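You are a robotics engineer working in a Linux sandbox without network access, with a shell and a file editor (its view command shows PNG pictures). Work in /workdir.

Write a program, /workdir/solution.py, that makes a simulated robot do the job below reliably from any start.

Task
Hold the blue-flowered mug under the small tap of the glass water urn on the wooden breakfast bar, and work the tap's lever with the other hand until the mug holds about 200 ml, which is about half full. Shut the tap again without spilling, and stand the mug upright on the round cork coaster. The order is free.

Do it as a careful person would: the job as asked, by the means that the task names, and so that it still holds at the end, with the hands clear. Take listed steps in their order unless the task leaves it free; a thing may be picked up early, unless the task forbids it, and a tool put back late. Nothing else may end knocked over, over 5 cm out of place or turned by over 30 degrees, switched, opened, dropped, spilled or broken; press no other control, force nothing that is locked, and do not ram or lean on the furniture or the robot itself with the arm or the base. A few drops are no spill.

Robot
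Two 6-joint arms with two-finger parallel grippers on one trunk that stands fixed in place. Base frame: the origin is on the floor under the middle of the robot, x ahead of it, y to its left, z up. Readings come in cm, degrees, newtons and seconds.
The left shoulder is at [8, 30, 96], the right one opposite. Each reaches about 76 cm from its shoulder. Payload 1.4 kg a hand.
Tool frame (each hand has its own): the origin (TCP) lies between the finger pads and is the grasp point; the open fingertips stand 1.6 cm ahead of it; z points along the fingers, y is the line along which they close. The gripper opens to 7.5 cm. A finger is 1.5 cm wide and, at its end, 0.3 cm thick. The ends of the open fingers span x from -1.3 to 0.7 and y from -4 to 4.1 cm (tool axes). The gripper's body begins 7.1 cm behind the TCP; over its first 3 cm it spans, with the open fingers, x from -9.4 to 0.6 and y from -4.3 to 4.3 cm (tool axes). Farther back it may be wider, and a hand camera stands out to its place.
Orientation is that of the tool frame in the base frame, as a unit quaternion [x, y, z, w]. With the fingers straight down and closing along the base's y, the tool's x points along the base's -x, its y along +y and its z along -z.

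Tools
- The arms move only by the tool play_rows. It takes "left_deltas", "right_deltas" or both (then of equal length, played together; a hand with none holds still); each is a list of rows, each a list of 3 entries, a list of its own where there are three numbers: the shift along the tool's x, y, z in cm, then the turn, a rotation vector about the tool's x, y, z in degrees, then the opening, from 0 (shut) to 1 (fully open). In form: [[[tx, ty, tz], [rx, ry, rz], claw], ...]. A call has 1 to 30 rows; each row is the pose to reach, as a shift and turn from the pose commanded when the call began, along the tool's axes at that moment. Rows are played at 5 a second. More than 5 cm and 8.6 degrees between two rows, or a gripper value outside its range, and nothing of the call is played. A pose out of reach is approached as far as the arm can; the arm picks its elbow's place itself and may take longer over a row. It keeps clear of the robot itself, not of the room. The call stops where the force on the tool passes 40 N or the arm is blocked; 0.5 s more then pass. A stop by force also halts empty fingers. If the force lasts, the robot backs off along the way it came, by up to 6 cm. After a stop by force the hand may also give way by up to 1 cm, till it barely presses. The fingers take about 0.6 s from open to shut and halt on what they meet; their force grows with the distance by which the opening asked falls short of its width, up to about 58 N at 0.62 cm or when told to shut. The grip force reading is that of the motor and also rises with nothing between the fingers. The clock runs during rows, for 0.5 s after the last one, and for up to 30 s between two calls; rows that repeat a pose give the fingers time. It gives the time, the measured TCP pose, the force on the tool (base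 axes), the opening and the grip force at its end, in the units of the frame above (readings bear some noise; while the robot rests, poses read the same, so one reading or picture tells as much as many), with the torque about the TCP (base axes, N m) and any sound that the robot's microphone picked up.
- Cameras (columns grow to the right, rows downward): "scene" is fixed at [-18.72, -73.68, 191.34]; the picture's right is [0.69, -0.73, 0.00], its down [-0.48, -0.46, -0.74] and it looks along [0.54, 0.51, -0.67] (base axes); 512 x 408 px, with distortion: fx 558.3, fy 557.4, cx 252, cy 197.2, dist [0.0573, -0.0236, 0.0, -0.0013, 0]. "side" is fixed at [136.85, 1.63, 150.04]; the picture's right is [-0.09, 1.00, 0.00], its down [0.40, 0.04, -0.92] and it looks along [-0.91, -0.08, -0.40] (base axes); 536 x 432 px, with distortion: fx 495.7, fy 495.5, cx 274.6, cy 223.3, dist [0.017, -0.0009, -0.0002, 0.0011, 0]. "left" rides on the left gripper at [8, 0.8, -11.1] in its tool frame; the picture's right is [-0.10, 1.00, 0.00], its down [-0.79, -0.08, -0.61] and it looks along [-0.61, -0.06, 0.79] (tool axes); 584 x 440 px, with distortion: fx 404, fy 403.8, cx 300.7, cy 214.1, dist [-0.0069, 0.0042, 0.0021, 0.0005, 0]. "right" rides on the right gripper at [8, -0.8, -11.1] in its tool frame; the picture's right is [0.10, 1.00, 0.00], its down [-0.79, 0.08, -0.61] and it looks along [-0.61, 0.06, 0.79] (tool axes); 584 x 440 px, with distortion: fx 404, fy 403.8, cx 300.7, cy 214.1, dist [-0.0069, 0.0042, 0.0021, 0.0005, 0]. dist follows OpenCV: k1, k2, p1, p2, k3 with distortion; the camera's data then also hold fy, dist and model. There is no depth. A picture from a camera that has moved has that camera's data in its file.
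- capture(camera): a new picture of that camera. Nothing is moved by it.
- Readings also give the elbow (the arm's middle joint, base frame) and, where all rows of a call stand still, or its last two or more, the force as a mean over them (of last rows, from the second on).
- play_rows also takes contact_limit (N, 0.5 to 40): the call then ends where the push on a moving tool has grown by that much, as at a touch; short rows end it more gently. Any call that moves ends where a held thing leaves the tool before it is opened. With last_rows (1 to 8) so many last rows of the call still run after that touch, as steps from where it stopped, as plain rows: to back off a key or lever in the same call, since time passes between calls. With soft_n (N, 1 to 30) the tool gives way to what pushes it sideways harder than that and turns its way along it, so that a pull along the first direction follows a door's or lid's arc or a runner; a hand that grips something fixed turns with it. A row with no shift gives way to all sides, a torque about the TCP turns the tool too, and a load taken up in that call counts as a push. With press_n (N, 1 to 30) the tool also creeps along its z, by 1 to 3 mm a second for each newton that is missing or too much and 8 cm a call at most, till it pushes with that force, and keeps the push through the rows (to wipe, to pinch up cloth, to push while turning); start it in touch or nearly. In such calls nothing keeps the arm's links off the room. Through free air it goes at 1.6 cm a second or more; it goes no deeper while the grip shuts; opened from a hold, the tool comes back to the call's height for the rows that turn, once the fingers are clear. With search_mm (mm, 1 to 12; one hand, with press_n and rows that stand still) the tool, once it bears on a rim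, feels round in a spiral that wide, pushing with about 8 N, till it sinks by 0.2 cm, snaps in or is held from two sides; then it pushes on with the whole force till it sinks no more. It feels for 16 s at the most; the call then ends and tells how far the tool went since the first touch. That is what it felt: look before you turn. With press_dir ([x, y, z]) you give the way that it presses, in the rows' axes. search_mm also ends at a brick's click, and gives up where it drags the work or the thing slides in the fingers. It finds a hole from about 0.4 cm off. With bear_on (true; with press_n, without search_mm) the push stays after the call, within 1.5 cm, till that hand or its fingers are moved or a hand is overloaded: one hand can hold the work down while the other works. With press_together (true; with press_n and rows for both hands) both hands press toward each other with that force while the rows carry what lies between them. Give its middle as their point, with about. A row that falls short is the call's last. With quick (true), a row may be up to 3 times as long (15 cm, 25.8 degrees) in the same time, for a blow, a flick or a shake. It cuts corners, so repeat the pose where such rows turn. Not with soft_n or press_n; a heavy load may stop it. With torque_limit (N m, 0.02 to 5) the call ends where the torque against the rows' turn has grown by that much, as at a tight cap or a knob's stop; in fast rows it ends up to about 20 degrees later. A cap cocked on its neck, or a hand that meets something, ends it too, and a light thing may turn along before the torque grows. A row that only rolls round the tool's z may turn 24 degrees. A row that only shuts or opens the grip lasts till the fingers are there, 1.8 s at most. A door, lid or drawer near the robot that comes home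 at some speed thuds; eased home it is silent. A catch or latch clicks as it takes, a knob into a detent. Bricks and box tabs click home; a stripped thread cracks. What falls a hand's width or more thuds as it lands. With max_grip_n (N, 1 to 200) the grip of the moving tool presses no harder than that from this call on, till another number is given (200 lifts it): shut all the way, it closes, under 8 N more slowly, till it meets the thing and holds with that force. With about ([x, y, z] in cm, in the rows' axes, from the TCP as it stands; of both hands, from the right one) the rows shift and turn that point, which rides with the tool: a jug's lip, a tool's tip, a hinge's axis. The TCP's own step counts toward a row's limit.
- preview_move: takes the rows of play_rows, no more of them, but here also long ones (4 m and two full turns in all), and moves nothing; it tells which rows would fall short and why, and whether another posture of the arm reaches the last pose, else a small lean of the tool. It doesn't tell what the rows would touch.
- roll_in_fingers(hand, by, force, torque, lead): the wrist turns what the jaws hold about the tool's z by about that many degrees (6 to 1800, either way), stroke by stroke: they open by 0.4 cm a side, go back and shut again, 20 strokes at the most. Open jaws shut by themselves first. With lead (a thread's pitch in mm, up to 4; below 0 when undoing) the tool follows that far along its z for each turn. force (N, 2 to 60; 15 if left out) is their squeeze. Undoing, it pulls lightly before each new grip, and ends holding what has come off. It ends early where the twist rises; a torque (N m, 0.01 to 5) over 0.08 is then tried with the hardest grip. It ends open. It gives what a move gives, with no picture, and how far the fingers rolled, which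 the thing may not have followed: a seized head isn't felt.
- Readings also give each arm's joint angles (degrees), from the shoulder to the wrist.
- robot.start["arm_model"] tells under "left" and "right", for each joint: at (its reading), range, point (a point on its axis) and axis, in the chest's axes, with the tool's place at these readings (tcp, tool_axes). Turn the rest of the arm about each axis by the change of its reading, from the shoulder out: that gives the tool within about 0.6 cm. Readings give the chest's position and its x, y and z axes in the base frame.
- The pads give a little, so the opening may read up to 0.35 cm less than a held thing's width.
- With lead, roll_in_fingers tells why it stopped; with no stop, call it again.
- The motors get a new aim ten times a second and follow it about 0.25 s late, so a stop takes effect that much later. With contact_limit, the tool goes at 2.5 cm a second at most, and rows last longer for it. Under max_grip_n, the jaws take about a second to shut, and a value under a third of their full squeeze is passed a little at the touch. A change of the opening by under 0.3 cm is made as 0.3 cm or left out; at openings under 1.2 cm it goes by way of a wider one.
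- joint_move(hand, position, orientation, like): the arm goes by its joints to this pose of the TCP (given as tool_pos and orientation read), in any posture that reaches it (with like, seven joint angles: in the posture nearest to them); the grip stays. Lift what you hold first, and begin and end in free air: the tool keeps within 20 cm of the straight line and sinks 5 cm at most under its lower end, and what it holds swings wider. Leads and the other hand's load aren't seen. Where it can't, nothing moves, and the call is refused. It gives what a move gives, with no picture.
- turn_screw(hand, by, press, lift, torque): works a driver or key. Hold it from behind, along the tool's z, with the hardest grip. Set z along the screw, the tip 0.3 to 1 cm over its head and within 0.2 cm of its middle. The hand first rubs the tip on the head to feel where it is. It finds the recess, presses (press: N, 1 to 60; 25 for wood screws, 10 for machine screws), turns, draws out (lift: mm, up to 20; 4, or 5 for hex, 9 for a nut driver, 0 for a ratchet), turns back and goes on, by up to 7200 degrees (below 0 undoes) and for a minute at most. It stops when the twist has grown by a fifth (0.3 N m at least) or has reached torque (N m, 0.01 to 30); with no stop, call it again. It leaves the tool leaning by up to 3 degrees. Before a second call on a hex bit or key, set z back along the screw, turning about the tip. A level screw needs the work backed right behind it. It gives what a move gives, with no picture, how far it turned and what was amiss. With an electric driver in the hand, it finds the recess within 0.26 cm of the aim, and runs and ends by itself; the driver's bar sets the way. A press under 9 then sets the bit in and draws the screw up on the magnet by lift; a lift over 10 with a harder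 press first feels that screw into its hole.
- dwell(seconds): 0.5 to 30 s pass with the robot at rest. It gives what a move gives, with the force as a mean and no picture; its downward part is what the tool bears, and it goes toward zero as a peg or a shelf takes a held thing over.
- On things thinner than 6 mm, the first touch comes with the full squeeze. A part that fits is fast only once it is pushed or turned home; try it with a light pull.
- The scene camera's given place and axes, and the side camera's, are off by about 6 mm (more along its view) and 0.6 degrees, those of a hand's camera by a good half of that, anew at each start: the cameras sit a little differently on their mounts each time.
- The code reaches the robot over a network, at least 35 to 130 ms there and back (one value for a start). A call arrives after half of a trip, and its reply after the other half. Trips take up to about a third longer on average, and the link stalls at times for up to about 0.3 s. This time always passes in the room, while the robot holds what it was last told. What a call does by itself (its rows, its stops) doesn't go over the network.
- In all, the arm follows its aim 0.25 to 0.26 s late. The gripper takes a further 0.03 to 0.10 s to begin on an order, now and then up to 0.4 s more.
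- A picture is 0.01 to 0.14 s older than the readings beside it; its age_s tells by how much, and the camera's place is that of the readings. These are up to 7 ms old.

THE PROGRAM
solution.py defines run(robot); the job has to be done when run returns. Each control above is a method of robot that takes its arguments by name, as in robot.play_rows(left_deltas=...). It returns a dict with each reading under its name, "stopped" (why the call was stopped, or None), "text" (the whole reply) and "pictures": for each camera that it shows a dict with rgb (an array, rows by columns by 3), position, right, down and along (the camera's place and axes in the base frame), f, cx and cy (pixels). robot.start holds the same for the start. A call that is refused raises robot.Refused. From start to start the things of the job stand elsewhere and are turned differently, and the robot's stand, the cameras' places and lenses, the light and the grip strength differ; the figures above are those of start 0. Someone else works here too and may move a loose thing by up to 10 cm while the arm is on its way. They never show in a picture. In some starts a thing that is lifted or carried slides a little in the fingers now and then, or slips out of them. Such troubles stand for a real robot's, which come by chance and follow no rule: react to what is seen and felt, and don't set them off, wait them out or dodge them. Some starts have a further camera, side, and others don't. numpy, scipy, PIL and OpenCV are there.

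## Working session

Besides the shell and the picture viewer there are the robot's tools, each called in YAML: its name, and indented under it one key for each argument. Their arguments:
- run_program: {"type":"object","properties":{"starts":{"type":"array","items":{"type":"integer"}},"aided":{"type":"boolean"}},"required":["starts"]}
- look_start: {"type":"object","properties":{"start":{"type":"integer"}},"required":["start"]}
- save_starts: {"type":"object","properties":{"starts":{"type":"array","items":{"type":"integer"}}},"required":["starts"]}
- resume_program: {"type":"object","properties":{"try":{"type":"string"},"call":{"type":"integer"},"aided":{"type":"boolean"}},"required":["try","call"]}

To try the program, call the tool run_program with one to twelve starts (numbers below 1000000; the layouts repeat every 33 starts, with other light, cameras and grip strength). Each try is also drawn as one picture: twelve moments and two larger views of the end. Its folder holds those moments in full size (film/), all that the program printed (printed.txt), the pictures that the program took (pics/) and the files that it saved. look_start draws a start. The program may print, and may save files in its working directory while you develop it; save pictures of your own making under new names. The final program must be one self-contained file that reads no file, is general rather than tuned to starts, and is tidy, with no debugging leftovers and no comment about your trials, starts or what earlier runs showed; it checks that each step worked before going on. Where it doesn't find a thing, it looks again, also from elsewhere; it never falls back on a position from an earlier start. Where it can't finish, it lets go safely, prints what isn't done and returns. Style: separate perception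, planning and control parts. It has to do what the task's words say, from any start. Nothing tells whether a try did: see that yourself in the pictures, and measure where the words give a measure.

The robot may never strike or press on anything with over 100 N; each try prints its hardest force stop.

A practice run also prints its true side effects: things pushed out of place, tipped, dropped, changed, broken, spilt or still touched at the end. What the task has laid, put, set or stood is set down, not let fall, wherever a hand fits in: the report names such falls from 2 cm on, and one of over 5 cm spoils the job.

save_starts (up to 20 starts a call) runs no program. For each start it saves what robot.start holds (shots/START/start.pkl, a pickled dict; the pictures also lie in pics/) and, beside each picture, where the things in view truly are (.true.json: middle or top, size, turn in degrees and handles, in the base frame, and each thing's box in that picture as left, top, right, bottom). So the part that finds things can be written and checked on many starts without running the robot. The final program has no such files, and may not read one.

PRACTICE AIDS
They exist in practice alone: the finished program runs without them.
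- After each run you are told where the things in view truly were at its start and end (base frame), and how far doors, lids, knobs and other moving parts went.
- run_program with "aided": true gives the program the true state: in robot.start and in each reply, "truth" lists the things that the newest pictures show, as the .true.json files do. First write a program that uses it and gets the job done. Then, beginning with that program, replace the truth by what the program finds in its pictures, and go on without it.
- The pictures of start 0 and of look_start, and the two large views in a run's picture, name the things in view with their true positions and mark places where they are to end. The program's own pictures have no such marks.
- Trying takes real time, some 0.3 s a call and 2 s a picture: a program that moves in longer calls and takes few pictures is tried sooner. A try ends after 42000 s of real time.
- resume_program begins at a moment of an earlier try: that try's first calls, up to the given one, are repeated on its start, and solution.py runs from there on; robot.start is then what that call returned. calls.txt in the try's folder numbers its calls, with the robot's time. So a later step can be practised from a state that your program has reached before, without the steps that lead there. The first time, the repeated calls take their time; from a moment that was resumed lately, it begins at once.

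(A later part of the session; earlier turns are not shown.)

View /workdir/dev/m_scene_0.png

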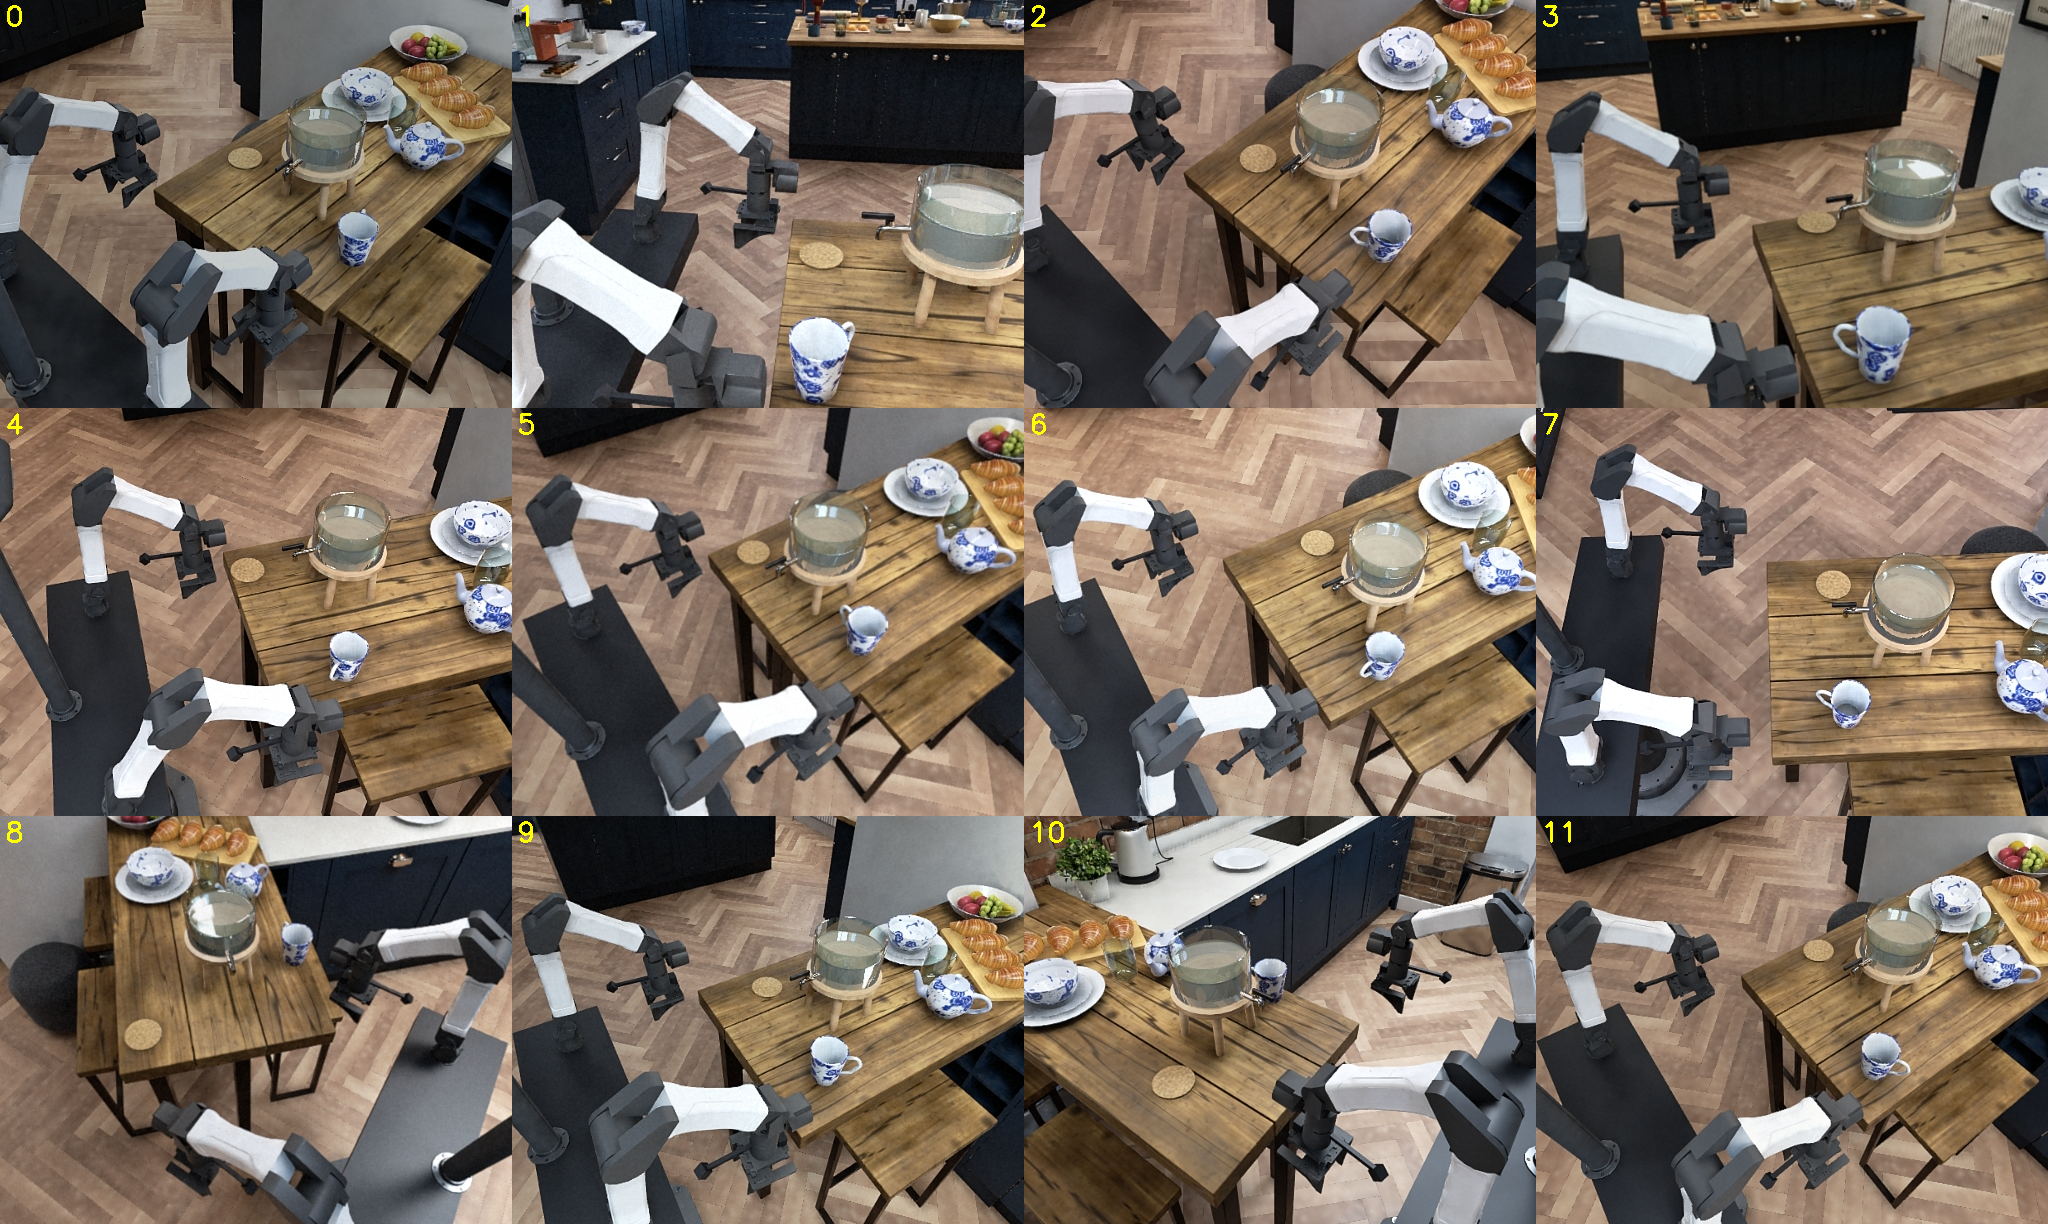

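View /workdir/dev/m_scene_12.png

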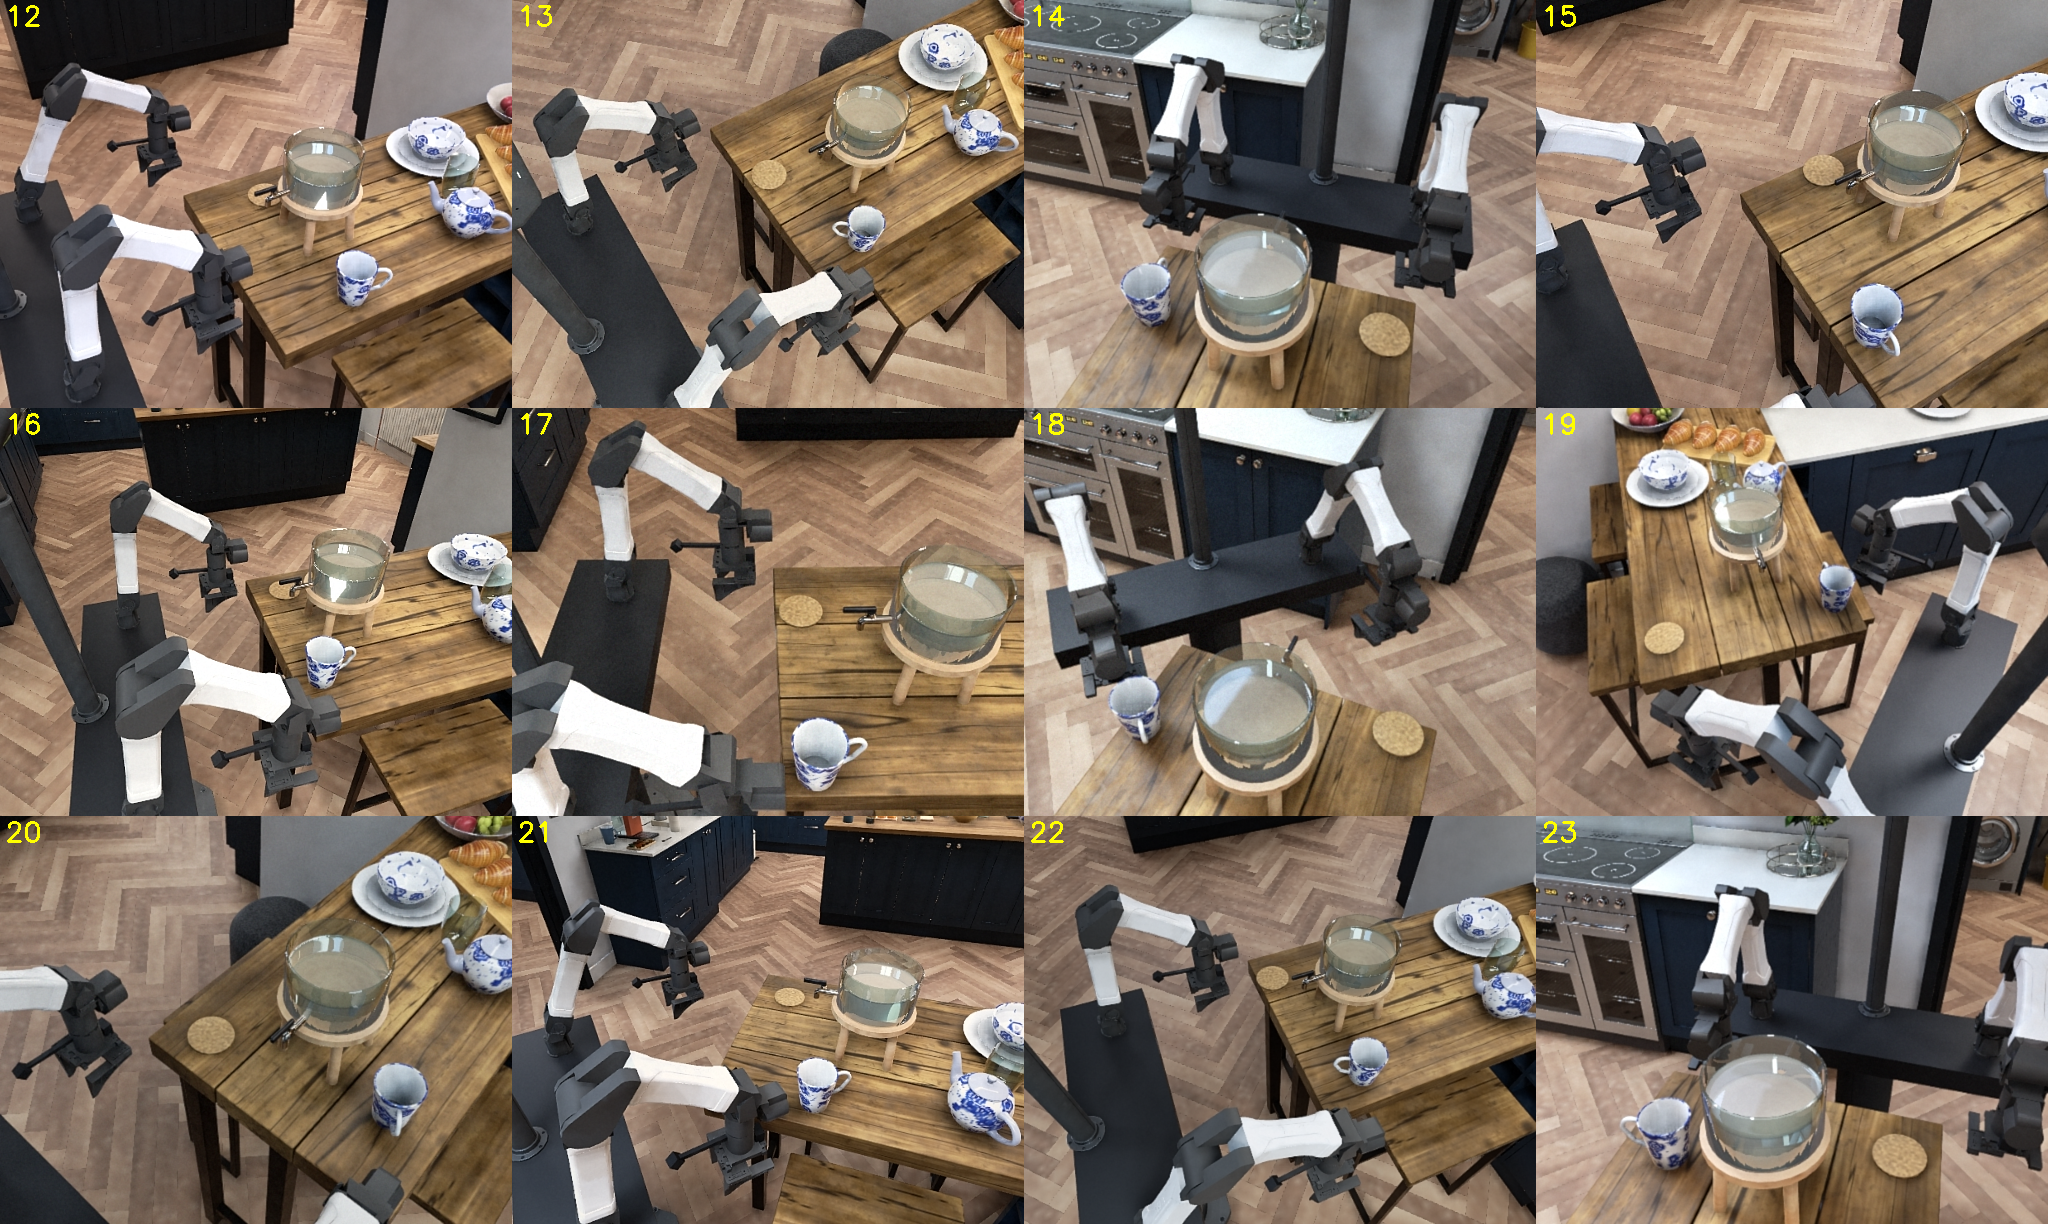

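View /workdir/dev/m_scene_24.png

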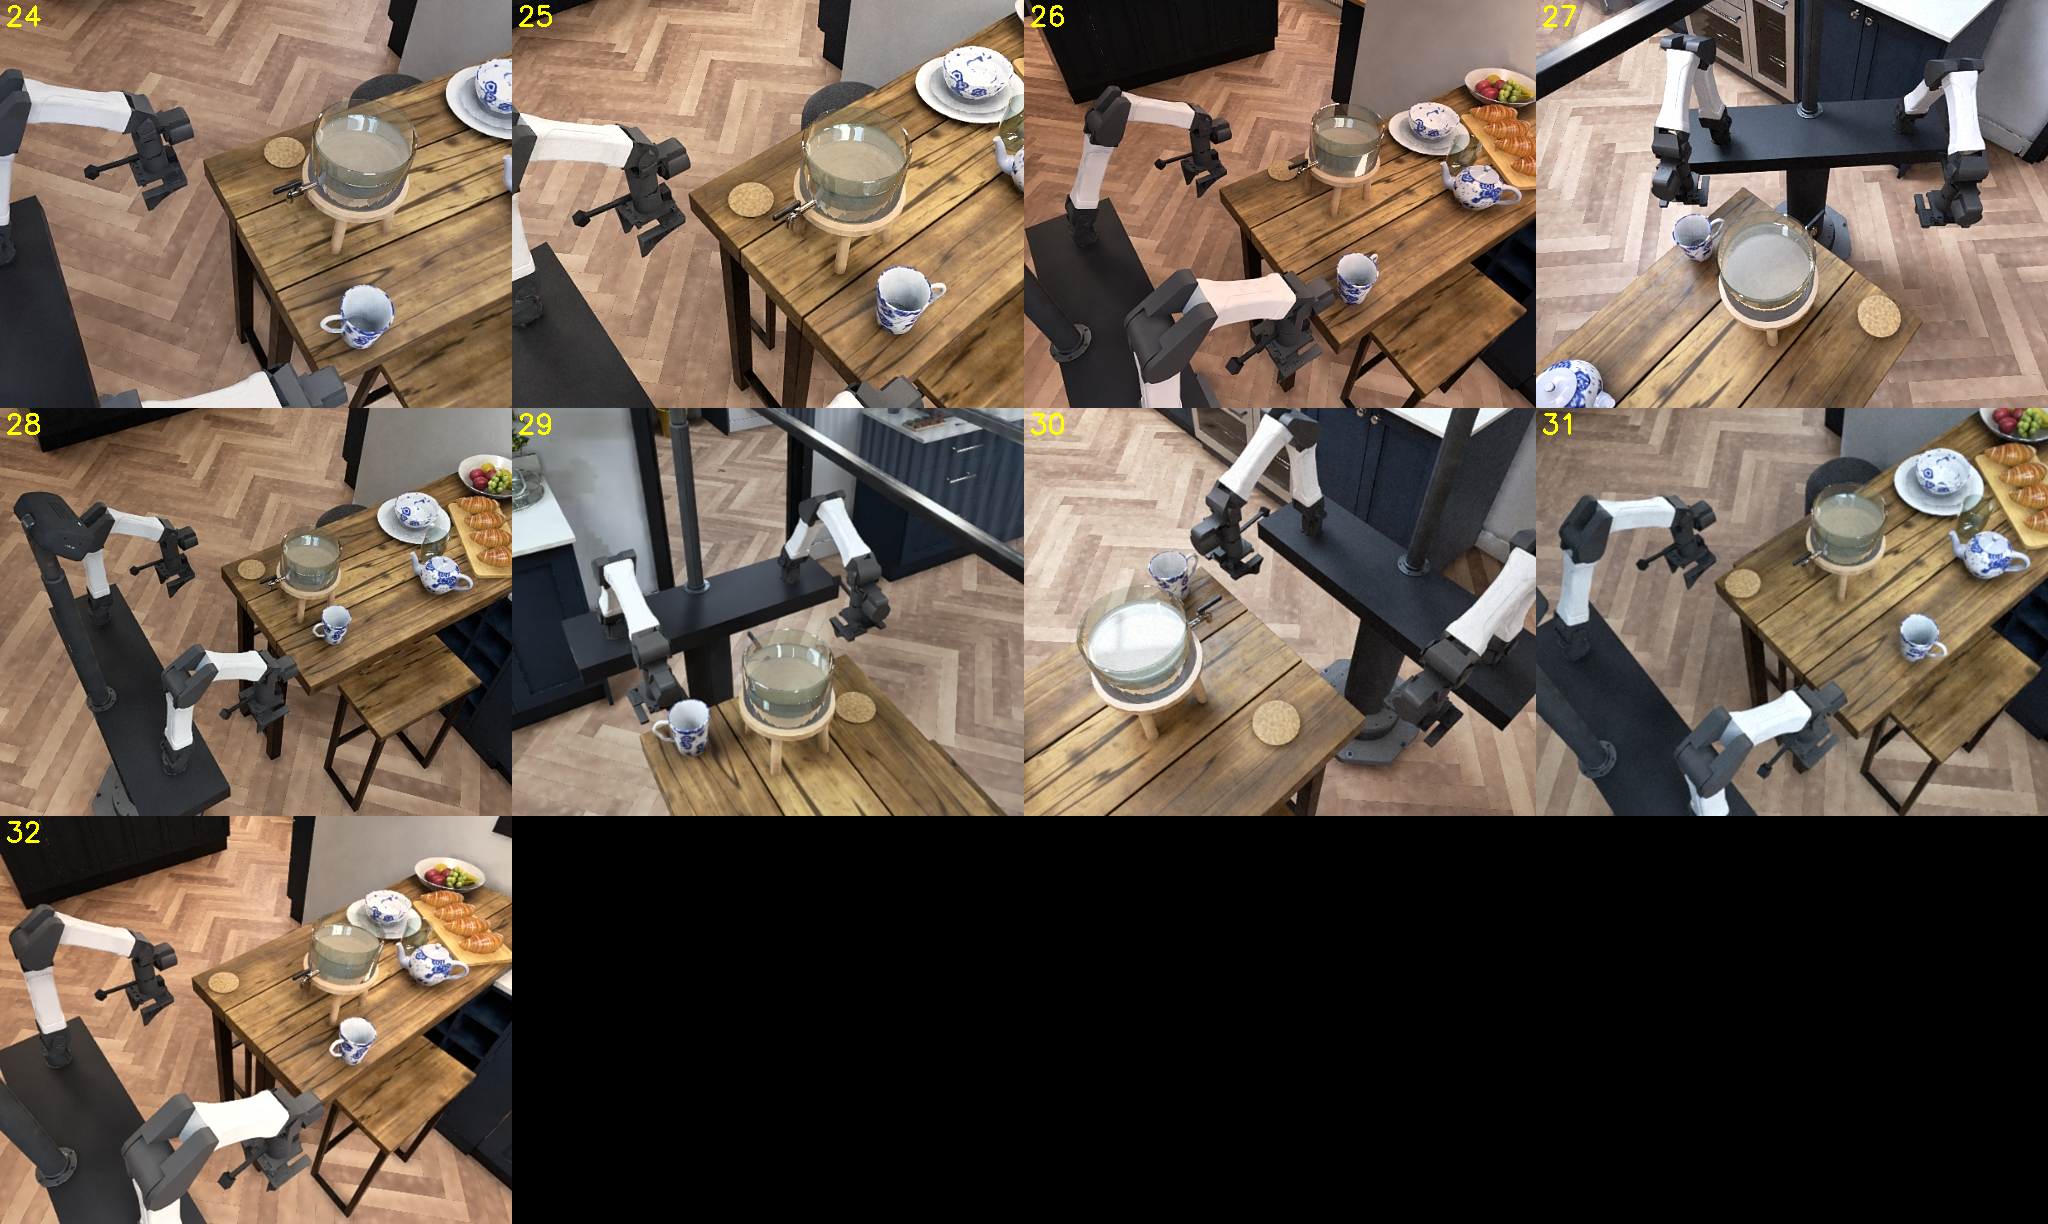

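View /workdir/dev/m_side_0.png

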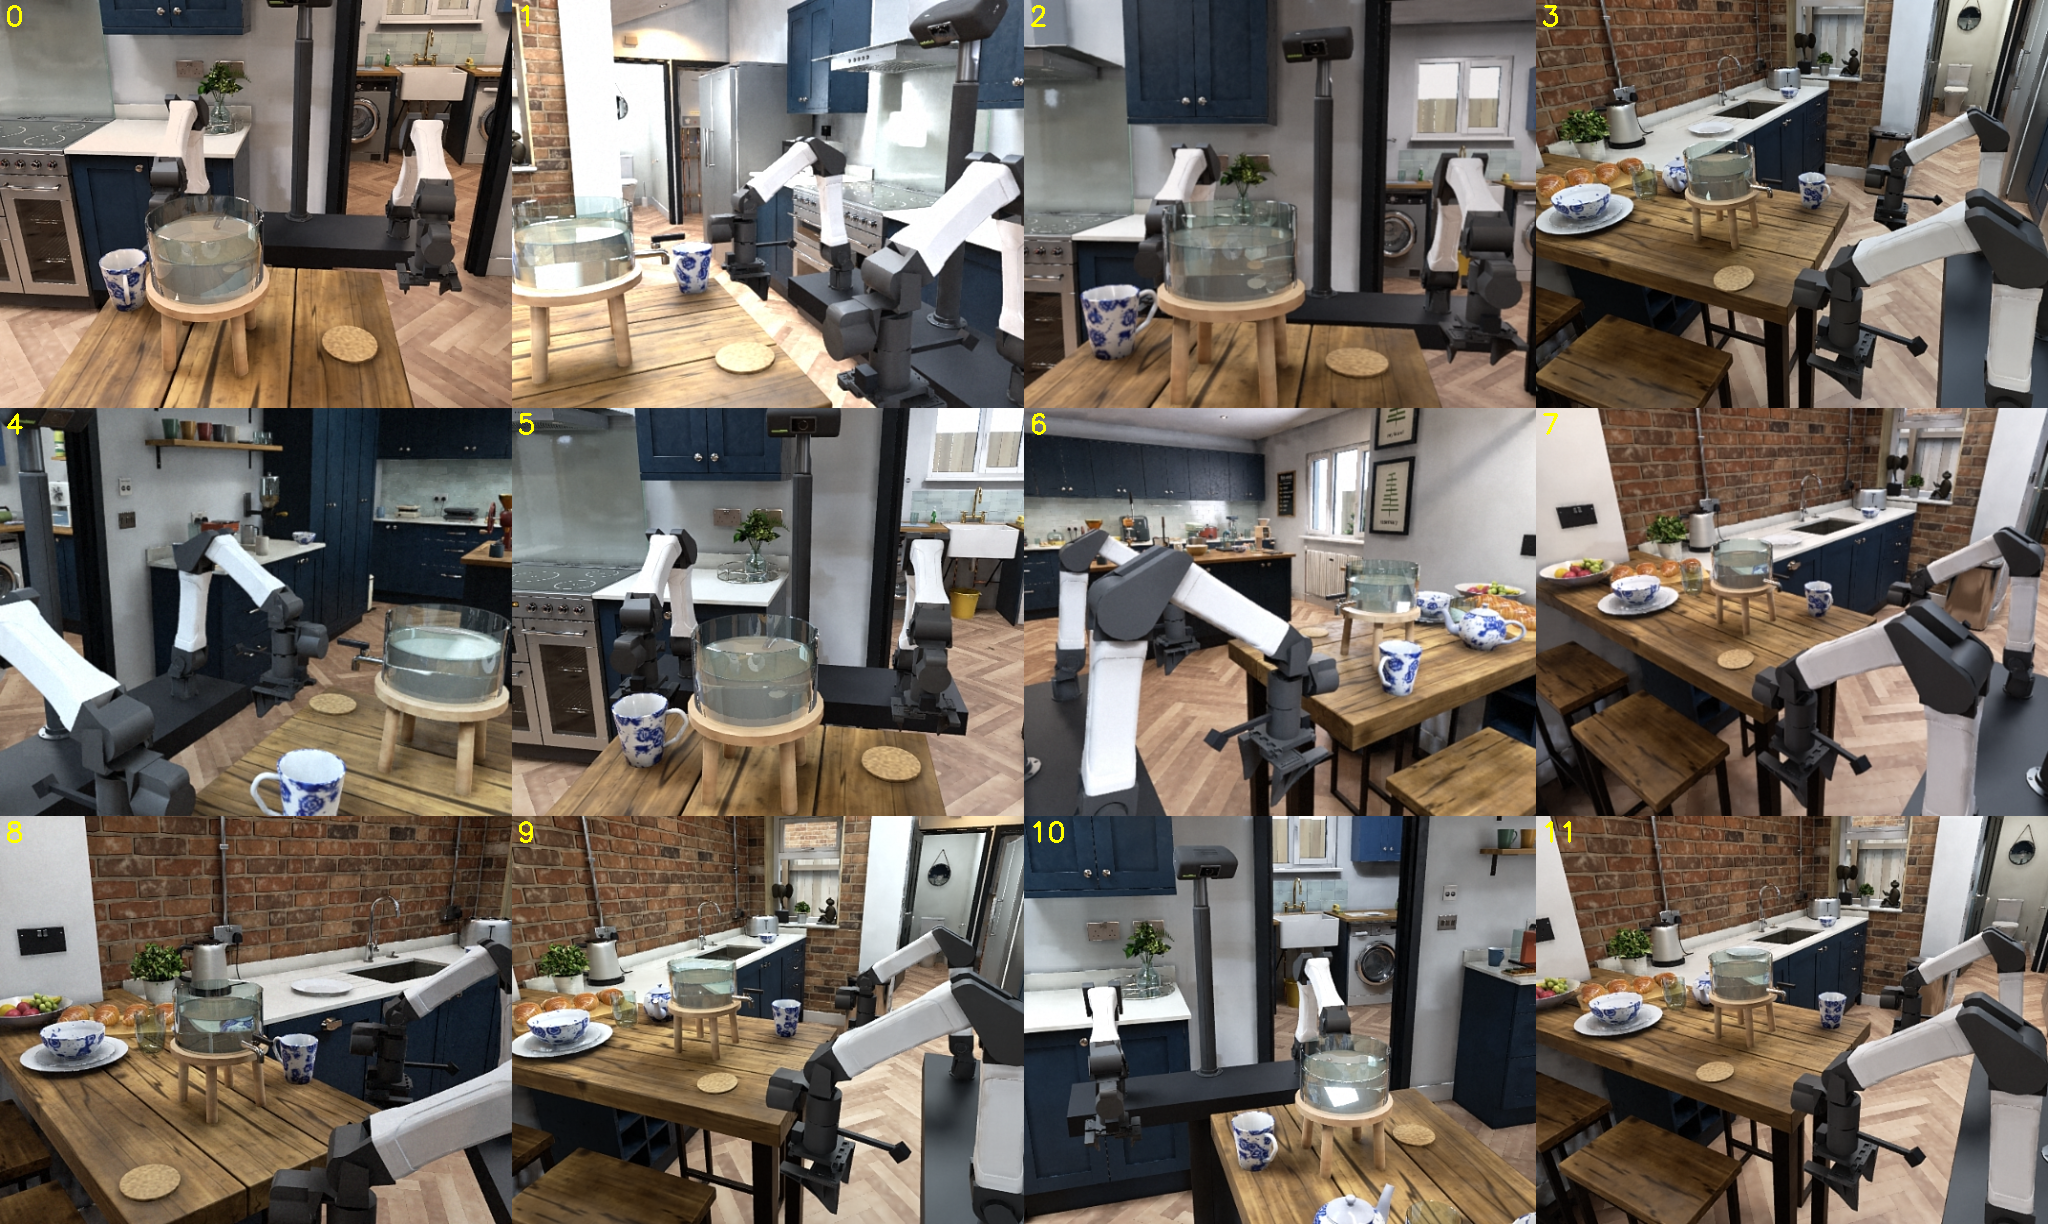

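```bash
cd /workdir; cat > dev/summ2.py <<'E'
import pickle, json, os, numpy as np, cv2, glob
for s in range(33):
    T={}
    for f in glob.glob(f'shots/{s}/pics/*.true.json'):
        for x in json.load(open(f))['things']: T[x['name']]=x
    d=pickle.load(open(f'shots/{s}/start.pkl','rb'))
    P=d['pictures']
    tap=T.get('water filter urn tap',{})
    print(s, sorted(T), tap.get('pivot'), tap.get('handles'), T.get('water filter urn',{}).get('centre'), np.round(P['side']['position']) if 'side' in P else None, P['left']['f'],P['left']['rgb'].shape)
E
python3 dev/summ2.py
python3 - <<'E'
import cv2, numpy as np
def crop(f,b,k):
    im=cv2.imread(f); c=im[b[1]:b[3],b[0]:b[2]]
    return cv2.resize(c,None,fx=k,fy=k,interpolation=cv2.INTER_CUBIC)
a=crop('/workdir/shots/1/pics/000_scene.png',(330,150,510,340),5)
b=crop('/workdir/shots/4/pics/000_side.png',(340,200,520,390),5)
cv2.imwrite('/workdir/dev/c.png',np.hstack([a,b]))
E
```

```text
0 ['cork coaster', 'floral mug', 'water filter urn tap'] [59.5, -13.4, 112.0] [[56.0, -13.4, 113.4]] None [137.   2. 150.] 404.0 (440, 584, 3)
1 ['cork coaster', 'floral mug'] None None None [ 75.  79. 133.] 404.0 (440, 584, 3)
2 ['cork coaster', 'floral mug', 'water filter urn tap'] [55.4, -9.0, 112.0] [[51.9, -9.0, 113.4]] None [134.   6. 129.] 404.0 (440, 584, 3)
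3 ['cork coaster', 'floral mug'] None None None [ 25.  79. 150.] 404.0 (440, 584, 3)
4 ['cork coaster', 'floral mug', 'water filter urn tap'] [59.5, 11.8, 112.0] [[56.0, 11.8, 113.4]] None [ 89. -73. 142.] 404.0 (440, 584, 3)
5 ['cork coaster', 'floral mug', 'water filter urn tap'] [50.6, 1.0, 112.0] [[47.1, 1.0, 113.4]] None [126.  14. 142.] 404.0 (440, 584, 3)
6 ['cork coaster', 'floral mug'] None None None [  6. -78. 133.] 404.0 (440, 584, 3)
7 ['cork coaster', 'floral mug'] None None None [  4.  71. 147.] 404.0 (440, 584, 3)
8 ['cork coaster', 'floral mug', 'water filter urn tap'] [61.5, -8.5, 112.0] [[59.0, -6.0, 113.4]] None [ 48.  81. 145.] 404.0 (440, 584, 3)
9 ['cork coaster', 'floral mug'] None None None [ 23.  82. 140.] 404.0 (440, 584, 3)
10 ['cork coaster', 'floral mug', 'water filter urn tap'] [59.5, 16.5, 112.0] [[56.0, 16.5, 113.4]] None [170. -25. 159.] 404.0 (440, 584, 3)
11 ['cork coaster', 'floral mug'] None None None [ 18.  79. 145.] 404.0 (440, 584, 3)
12 ['cork coaster', 'floral mug', 'water filter urn', 'water filter urn tap'] [56.2, -19.0, 112.0] [[52.7, -19.0, 113.4]] [66.2, -19.0, 107.5] [130.  36. 137.] 404.0 (440, 584, 3)
13 ['cork coaster', 'floral mug'] None None None [ 76. -79. 149.] 404.0 (440, 584, 3)
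14 ['cork coaster', 'floral mug', 'water filter urn tap'] [50.6, 1.0, 112.0] [[47.1, 1.0, 113.4]] None [ 25. -79. 150.] 404.0 (440, 584, 3)
15 ['cork coaster', 'floral mug'] None None None [ 28.  80. 151.] 404.0 (440, 584, 3)
16 ['cork coaster', 'floral mug', 'water filter urn tap'] [49.7, 1.0, 112.0] [[46.2, 1.0, 113.4]] None [152.  16. 162.] 404.0 (440, 584, 3)
17 ['cork coaster', 'floral mug'] None None None [  81. -109.  152.] 404.0 (440, 584, 3)
18 ['cork coaster', 'floral mug', 'water filter urn tap'] [59.5, -1.6, 112.0] [[57.1, 0.9, 113.4]] None [ 13.  73. 150.] 404.0 (440, 584, 3)
19 ['cork coaster', 'floral mug', 'kitchen-side bar stool', 'water filter urn'] None None [60.6, -16.5, 107.5] [137.  83. 134.] 404.0 (440, 584, 3)
20 ['cork coaster', 'floral mug', 'water filter urn tap'] [53.3, -4.0, 112.0] [[49.8, -4.0, 113.4]] None [127.  -4. 149.] 404.0 (440, 584, 3)
21 ['cork coaster', 'floral mug'] None None None [ 83.  74. 143.] 404.0 (440, 584, 3)
22 ['cork coaster', 'floral mug', 'water filter urn tap'] [56.2, 6.0, 112.0] [[52.7, 6.0, 113.4]] None [162.  13. 160.] 404.0 (440, 584, 3)
23 ['cork coaster', 'floral mug', 'water filter urn tap'] [54.0, -9.0, 112.0] [[50.5, -9.0, 113.4]] None [ 22. -80. 151.] 404.0 (440, 584, 3)
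24 ['cork coaster', 'floral mug', 'water filter urn tap'] [62.5, 1.0, 112.0] [[59.0, 1.0, 113.4]] None [135.  31. 140.] 404.0 (440, 584, 3)
25 ['cork coaster', 'floral mug', 'water filter urn tap'] [49.6, 1.0, 112.0] [[46.1, 1.0, 113.4]] None [122.  33. 134.] 404.0 (440, 584, 3)
26 ['cork coaster', 'floral mug', 'water filter urn tap'] [59.5, -1.9, 112.0] [[56.0, -1.9, 113.4]] None [ 55.  82. 142.] 404.0 (440, 584, 3)
27 ['cork coaster', 'floral mug'] None None None [ 70.  75. 147.] 404.0 (440, 584, 3)
28 ['cork coaster', 'floral mug', 'water filter urn tap'] [53.2, -4.0, 112.0] [[49.7, -4.0, 113.4]] None [160.  24. 161.] 404.0 (440, 584, 3)
29 ['cork coaster', 'floral mug', 'water filter urn', 'water filter urn tap'] [58.8, -9.0, 112.0] [[55.3, -9.0, 113.4]] [68.8, -9.0, 107.5] [140.  -5. 141.] 404.0 (440, 584, 3)
30 ['cork coaster', 'floral mug', 'water filter urn tap'] [59.5, -7.5, 112.0] [[56.0, -7.5, 113.4]] None [130.   2. 148.] 404.0 (440, 584, 3)
31 ['cork coaster', 'floral mug', 'water filter urn tap'] [59.5, -1.6, 112.0] [[56.0, -1.6, 113.4]] None [133.  10. 147.] 404.0 (440, 584, 3)
32 ['cork coaster', 'floral mug'] None None None [134.  -7. 150.] 404.0 (440, 584, 3)
```

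View /workdir/dev/c.png

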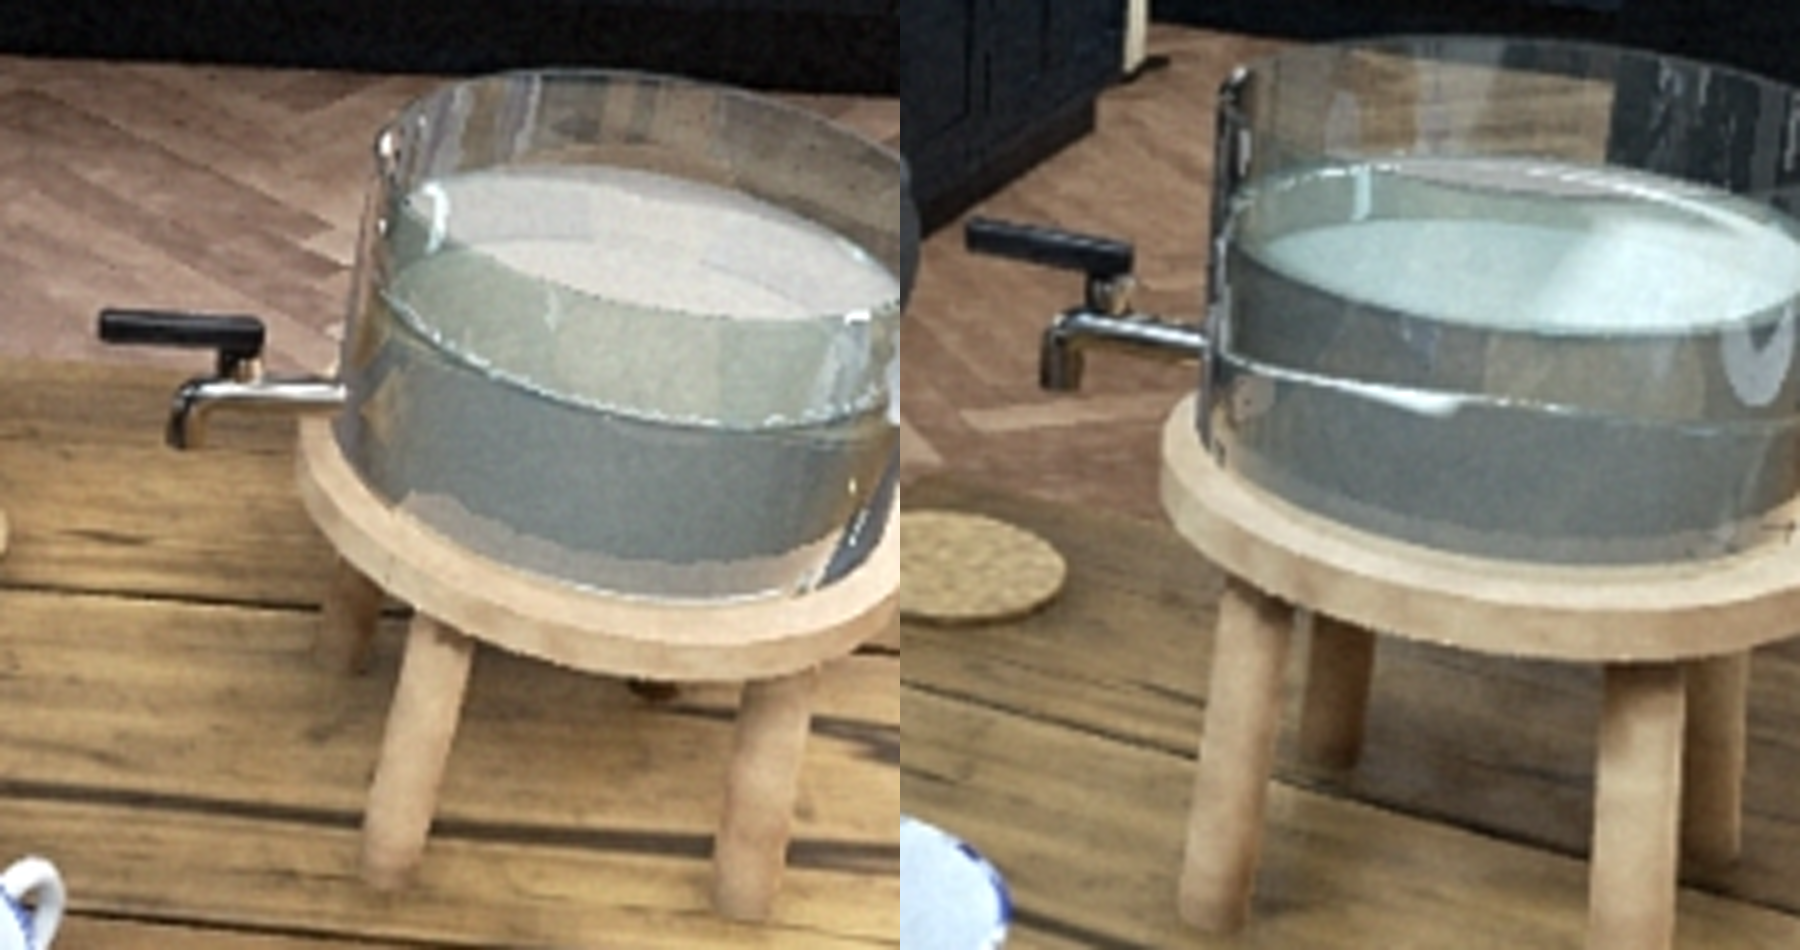

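```bash
cd /workdir; cat > dev/kin.py <<'E'
import numpy as np
from scipy.spatial.transform import Rotation as Rot

def unit(v):
    v = np.asarray(v, float)
    return v / np.linalg.norm(v)

def hand_axes(heading, pitch, roll=0.0):
    """Tool axes (columns): pitch 0 is fingers down, 90 level along the heading."""
    down = np.diag([-1.0, 1.0, -1.0])
    return (Rot.from_euler('z', heading, degrees=True) * Rot.from_euler('y', -pitch, degrees=True)).as_matrix() @ down @ Rot.from_euler('z', roll, degrees=True).as_matrix()

class Kin:
    def __init__(self, start, side):
        m = start['arm_model'][side]
        self.chest = np.array(start['chest position'], float)
        self.at = np.array(m['at']); self.rng = np.array(m['range'])
        self.pt = np.array(m['point']) + self.chest; self.ax = np.array(m['axis'])
        self.tcp = np.array(m['tcp']) + self.chest
        self.R0 = np.array(m['tool_axes']).T
    def fk(self, q):
        R = np.eye(3); t = np.zeros(3); pts = []
        for i in range(7):
            pts.append(R @ self.pt[i] + t)
            if i == 2: continue
            r = Rot.from_rotvec(unit(self.ax[i]) * np.radians(q[i] - self.at[i])).as_matrix()
            t = R @ (self.pt[i] - r @ self.pt[i]) + t; R = R @ r
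        return R @ self.tcp + t, R @ self.R0, np.array(pts)

def ik(side, p, R):
    """analytic; returns dict(q, stretch, margin)"""
    sy = 30.0 if side == 'left' else -30.0
    W = p - 16.65 * R[:, 2] - 4.37 * R[:, 0]
    a = np.arctan2(W[1] - sy, W[0] - 6)
    f = np.array([np.cos(a), np.sin(a), 0]); n = np.array([-np.sin(a), np.cos(a), 0])
    z = R[:, 2]
    q6 = np.degrees(np.arcsin(z @ n))
    th = np.arctan2(z @ f, -z[2])
    d = np.sin(th) * f + np.array([0, 0, -np.cos(th)])
    J = W - 7.4 * d
    r = (J[:2] - [6, sy]) @ f[:2] - 2; h = J[2] - 96
    D = np.hypot(r, h); L1, L2 = 26.4, 25.22
    c = (D * D - L1 * L1 - L2 * L2) / (2 * L1 * L2)
    e = np.arccos(np.clip(c, -1, 1))
    q2 = np.arctan2(r, h) - np.arctan2(L2 * np.sin(e), L1 + L2 * np.cos(e))
    fore = np.degrees(q2 + e)
    q4 = np.degrees(e) + 13.8
    q5 = (180 - np.degrees(th)) - fore - 13.8
    x0 = -np.cos(th) * f + np.array([0, 0, -np.sin(th)])
    y0 = np.cross(z, x0)
    q7 = np.degrees(np.arctan2(R[:, 0] @ y0, R[:, 0] @ x0))
    return dict(q=np.array([np.degrees(a), np.degrees(q2), q4, q5, q6, q7]), D=D)
E
cat > dev/t1.py <<'E'
import pickle,sys; sys.path.insert(0,'dev')
from kin import *
np.set_printoptions(precision=2,suppress=True)
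d=pickle.load(open('shots/0/start.pkl','rb'))
for side in ('left','right'):
    k=Kin(d,side)
    for q in ([0,26.7,0,93.2,59.9,90,0],[20,40,0,50,20,120,60],[-30,10,0,80,-20,50,-100]):
        p,R,pts=k.fk(q); print(side,q,p,ik(side,p,R))
for z in (101.5,103.5,113.4,120):
  print('z',z)
  for th in (20,30,40,45,50,55,60,65,70,80,90):
    out=[]
    for dh in (0,30,60,90):
        ok=[]
        for r in np.arange(20,80,.5):
            s=ik('left',np.array([8+r,30,z]),hand_axes(dh,th)); q=s['q']
            if s['D']<51.0 and abs(q[3])<86 and abs(q[4])<86 and abs(q[5])<116: ok.append(r)
        out.append((ok[0],ok[-1]) if ok else None)
    print(th,[(float(o[0]),float(o[1])) if o else None for o in out])
E
python3 dev/t1.py
```

```text
left [0, 26.7, 0, 93.2, 59.9, 90, 0] [39.78 29.99 88.52] {'q': array([-0.02, 26.63, 93.3 , 59.86,  0.  , -0.03]), 'D': np.float64(39.69339644642499)}
left [20, 40, 0, 50, 20, 120, 60] [ 68.79  12.47 112.05] {'q': array([-20.05,  39.99,  50.09,  19.93,  30.06, -60.03]), 'D': np.float64(49.054155265485264)}
left [-30, 10, 0, 80, -20, 50, -100] [ 55.03  49.79 136.56] {'q': array([ 30.04,  10.  ,  80.03, -20.05, -40.04,  99.98]), 'D': np.float64(43.24114748515178)}
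right [0, 26.7, 0, 93.2, 59.9, 90, 0] [ 39.78 -30.    88.51] {'q': array([-0.  , 26.65, 93.31, 59.84,  0.  , -0.01]), 'D': np.float64(39.692040372229634)}
right [20, 40, 0, 50, 20, 120, 60] [ 68.79 -12.49 112.04] {'q': array([ 20.03,  39.97,  50.14,  19.9 , -30.02,  60.  ]), 'D': np.float64(49.04769562554465)}
right [-30, 10, 0, 80, -20, 50, -100] [ 55.03 -49.8  136.54] {'q': array([-30.05,  10.01,  80.05, -20.07,  40.05, -99.98]), 'D': np.float64(43.23461951063205)}
z 101.5
20 [(20.0, 45.5), (20.0, 45.0), (20.0, 41.0), (23.0, 27.5)]
30 [(20.0, 50.5), (20.0, 49.0), (20.0, 45.0), None]
40 [(20.0, 55.5), (20.0, 53.5), (20.0, 48.0), None]
45 [(20.0, 58.0), (20.0, 55.5), (20.0, 49.0), None]
50 [(20.0, 60.0), (20.0, 58.0), (20.0, 50.5), None]
55 [(20.0, 62.5), (20.0, 60.0), (20.0, 51.5), None]
60 [(20.0, 64.5), (20.0, 62.0), (20.0, 53.0), None]
65 [(20.0, 67.0), (20.0, 64.0), (20.0, 54.5), None]
70 [(20.0, 68.5), (20.0, 66.0), (21.5, 56.5), None]
80 [(20.0, 71.5), (20.0, 69.0), (25.5, 60.5), None]
90 [(20.0, 74.0), (20.0, 71.0), (36.0, 63.5), None]
z 103.5
20 [(20.0, 44.0), (20.0, 43.0), (20.0, 37.5), None]
30 [(20.0, 49.0), (20.0, 47.5), (20.0, 42.5), None]
40 [(20.0, 54.0), (20.0, 52.0), (20.0, 46.5), None]
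45 [(20.0, 56.5), (20.0, 54.5), (20.0, 47.5), None]
50 [(20.0, 59.0), (20.0, 56.5), (20.0, 49.0), None]
55 [(20.0, 61.5), (20.0, 59.0), (20.0, 50.5), None]
60 [(20.0, 64.0), (20.0, 61.0), (20.5, 52.0), None]
65 [(20.0, 66.0), (20.0, 63.0), (21.5, 53.5), None]
70 [(20.0, 68.0), (20.0, 65.0), (23.0, 55.5), None]
80 [(20.0, 71.0), (20.0, 68.5), (26.5, 59.5), None]
90 [(20.0, 73.5), (20.0, 70.5), (36.0, 63.5), None]
z 113.4
20 [None, None, None, None]
30 [(20.0, 38.0), (25.0, 31.0), None, None]
40 [(20.0, 45.0), (20.0, 43.0), None, None]
45 [(20.0, 48.0), (20.0, 45.5), None, None]
50 [(20.0, 51.5), (20.0, 48.5), None, None]
55 [(20.0, 54.5), (20.0, 51.5), None, None]
60 [(20.0, 57.0), (20.0, 54.0), (31.5, 42.5), None]
65 [(20.0, 60.0), (20.0, 56.5), (30.0, 45.5), None]
70 [(20.0, 62.5), (20.0, 59.0), (29.5, 48.0), None]
80 [(20.0, 66.5), (20.0, 63.5), (30.0, 53.5), None]
90 [(20.0, 70.0), (20.0, 67.0), (36.0, 59.5), None]
z 120
20 [None, None, None, None]
30 [None, None, None, None]
40 [(24.0, 33.0), None, None, None]
45 [(20.0, 39.5), (28.0, 32.5), None, None]
50 [(20.0, 43.0), (21.5, 39.5), None, None]
55 [(20.0, 47.0), (20.0, 43.5), None, None]
60 [(20.0, 50.5), (20.0, 47.0), None, None]
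65 [(20.0, 53.5), (20.0, 50.0), None, None]
70 [(20.0, 56.5), (20.0, 53.5), None, None]
80 [(20.0, 62.0), (20.0, 59.0), (33.0, 47.0), None]
90 [(20.0, 66.0), (20.0, 63.5), (36.0, 56.0), None]
```

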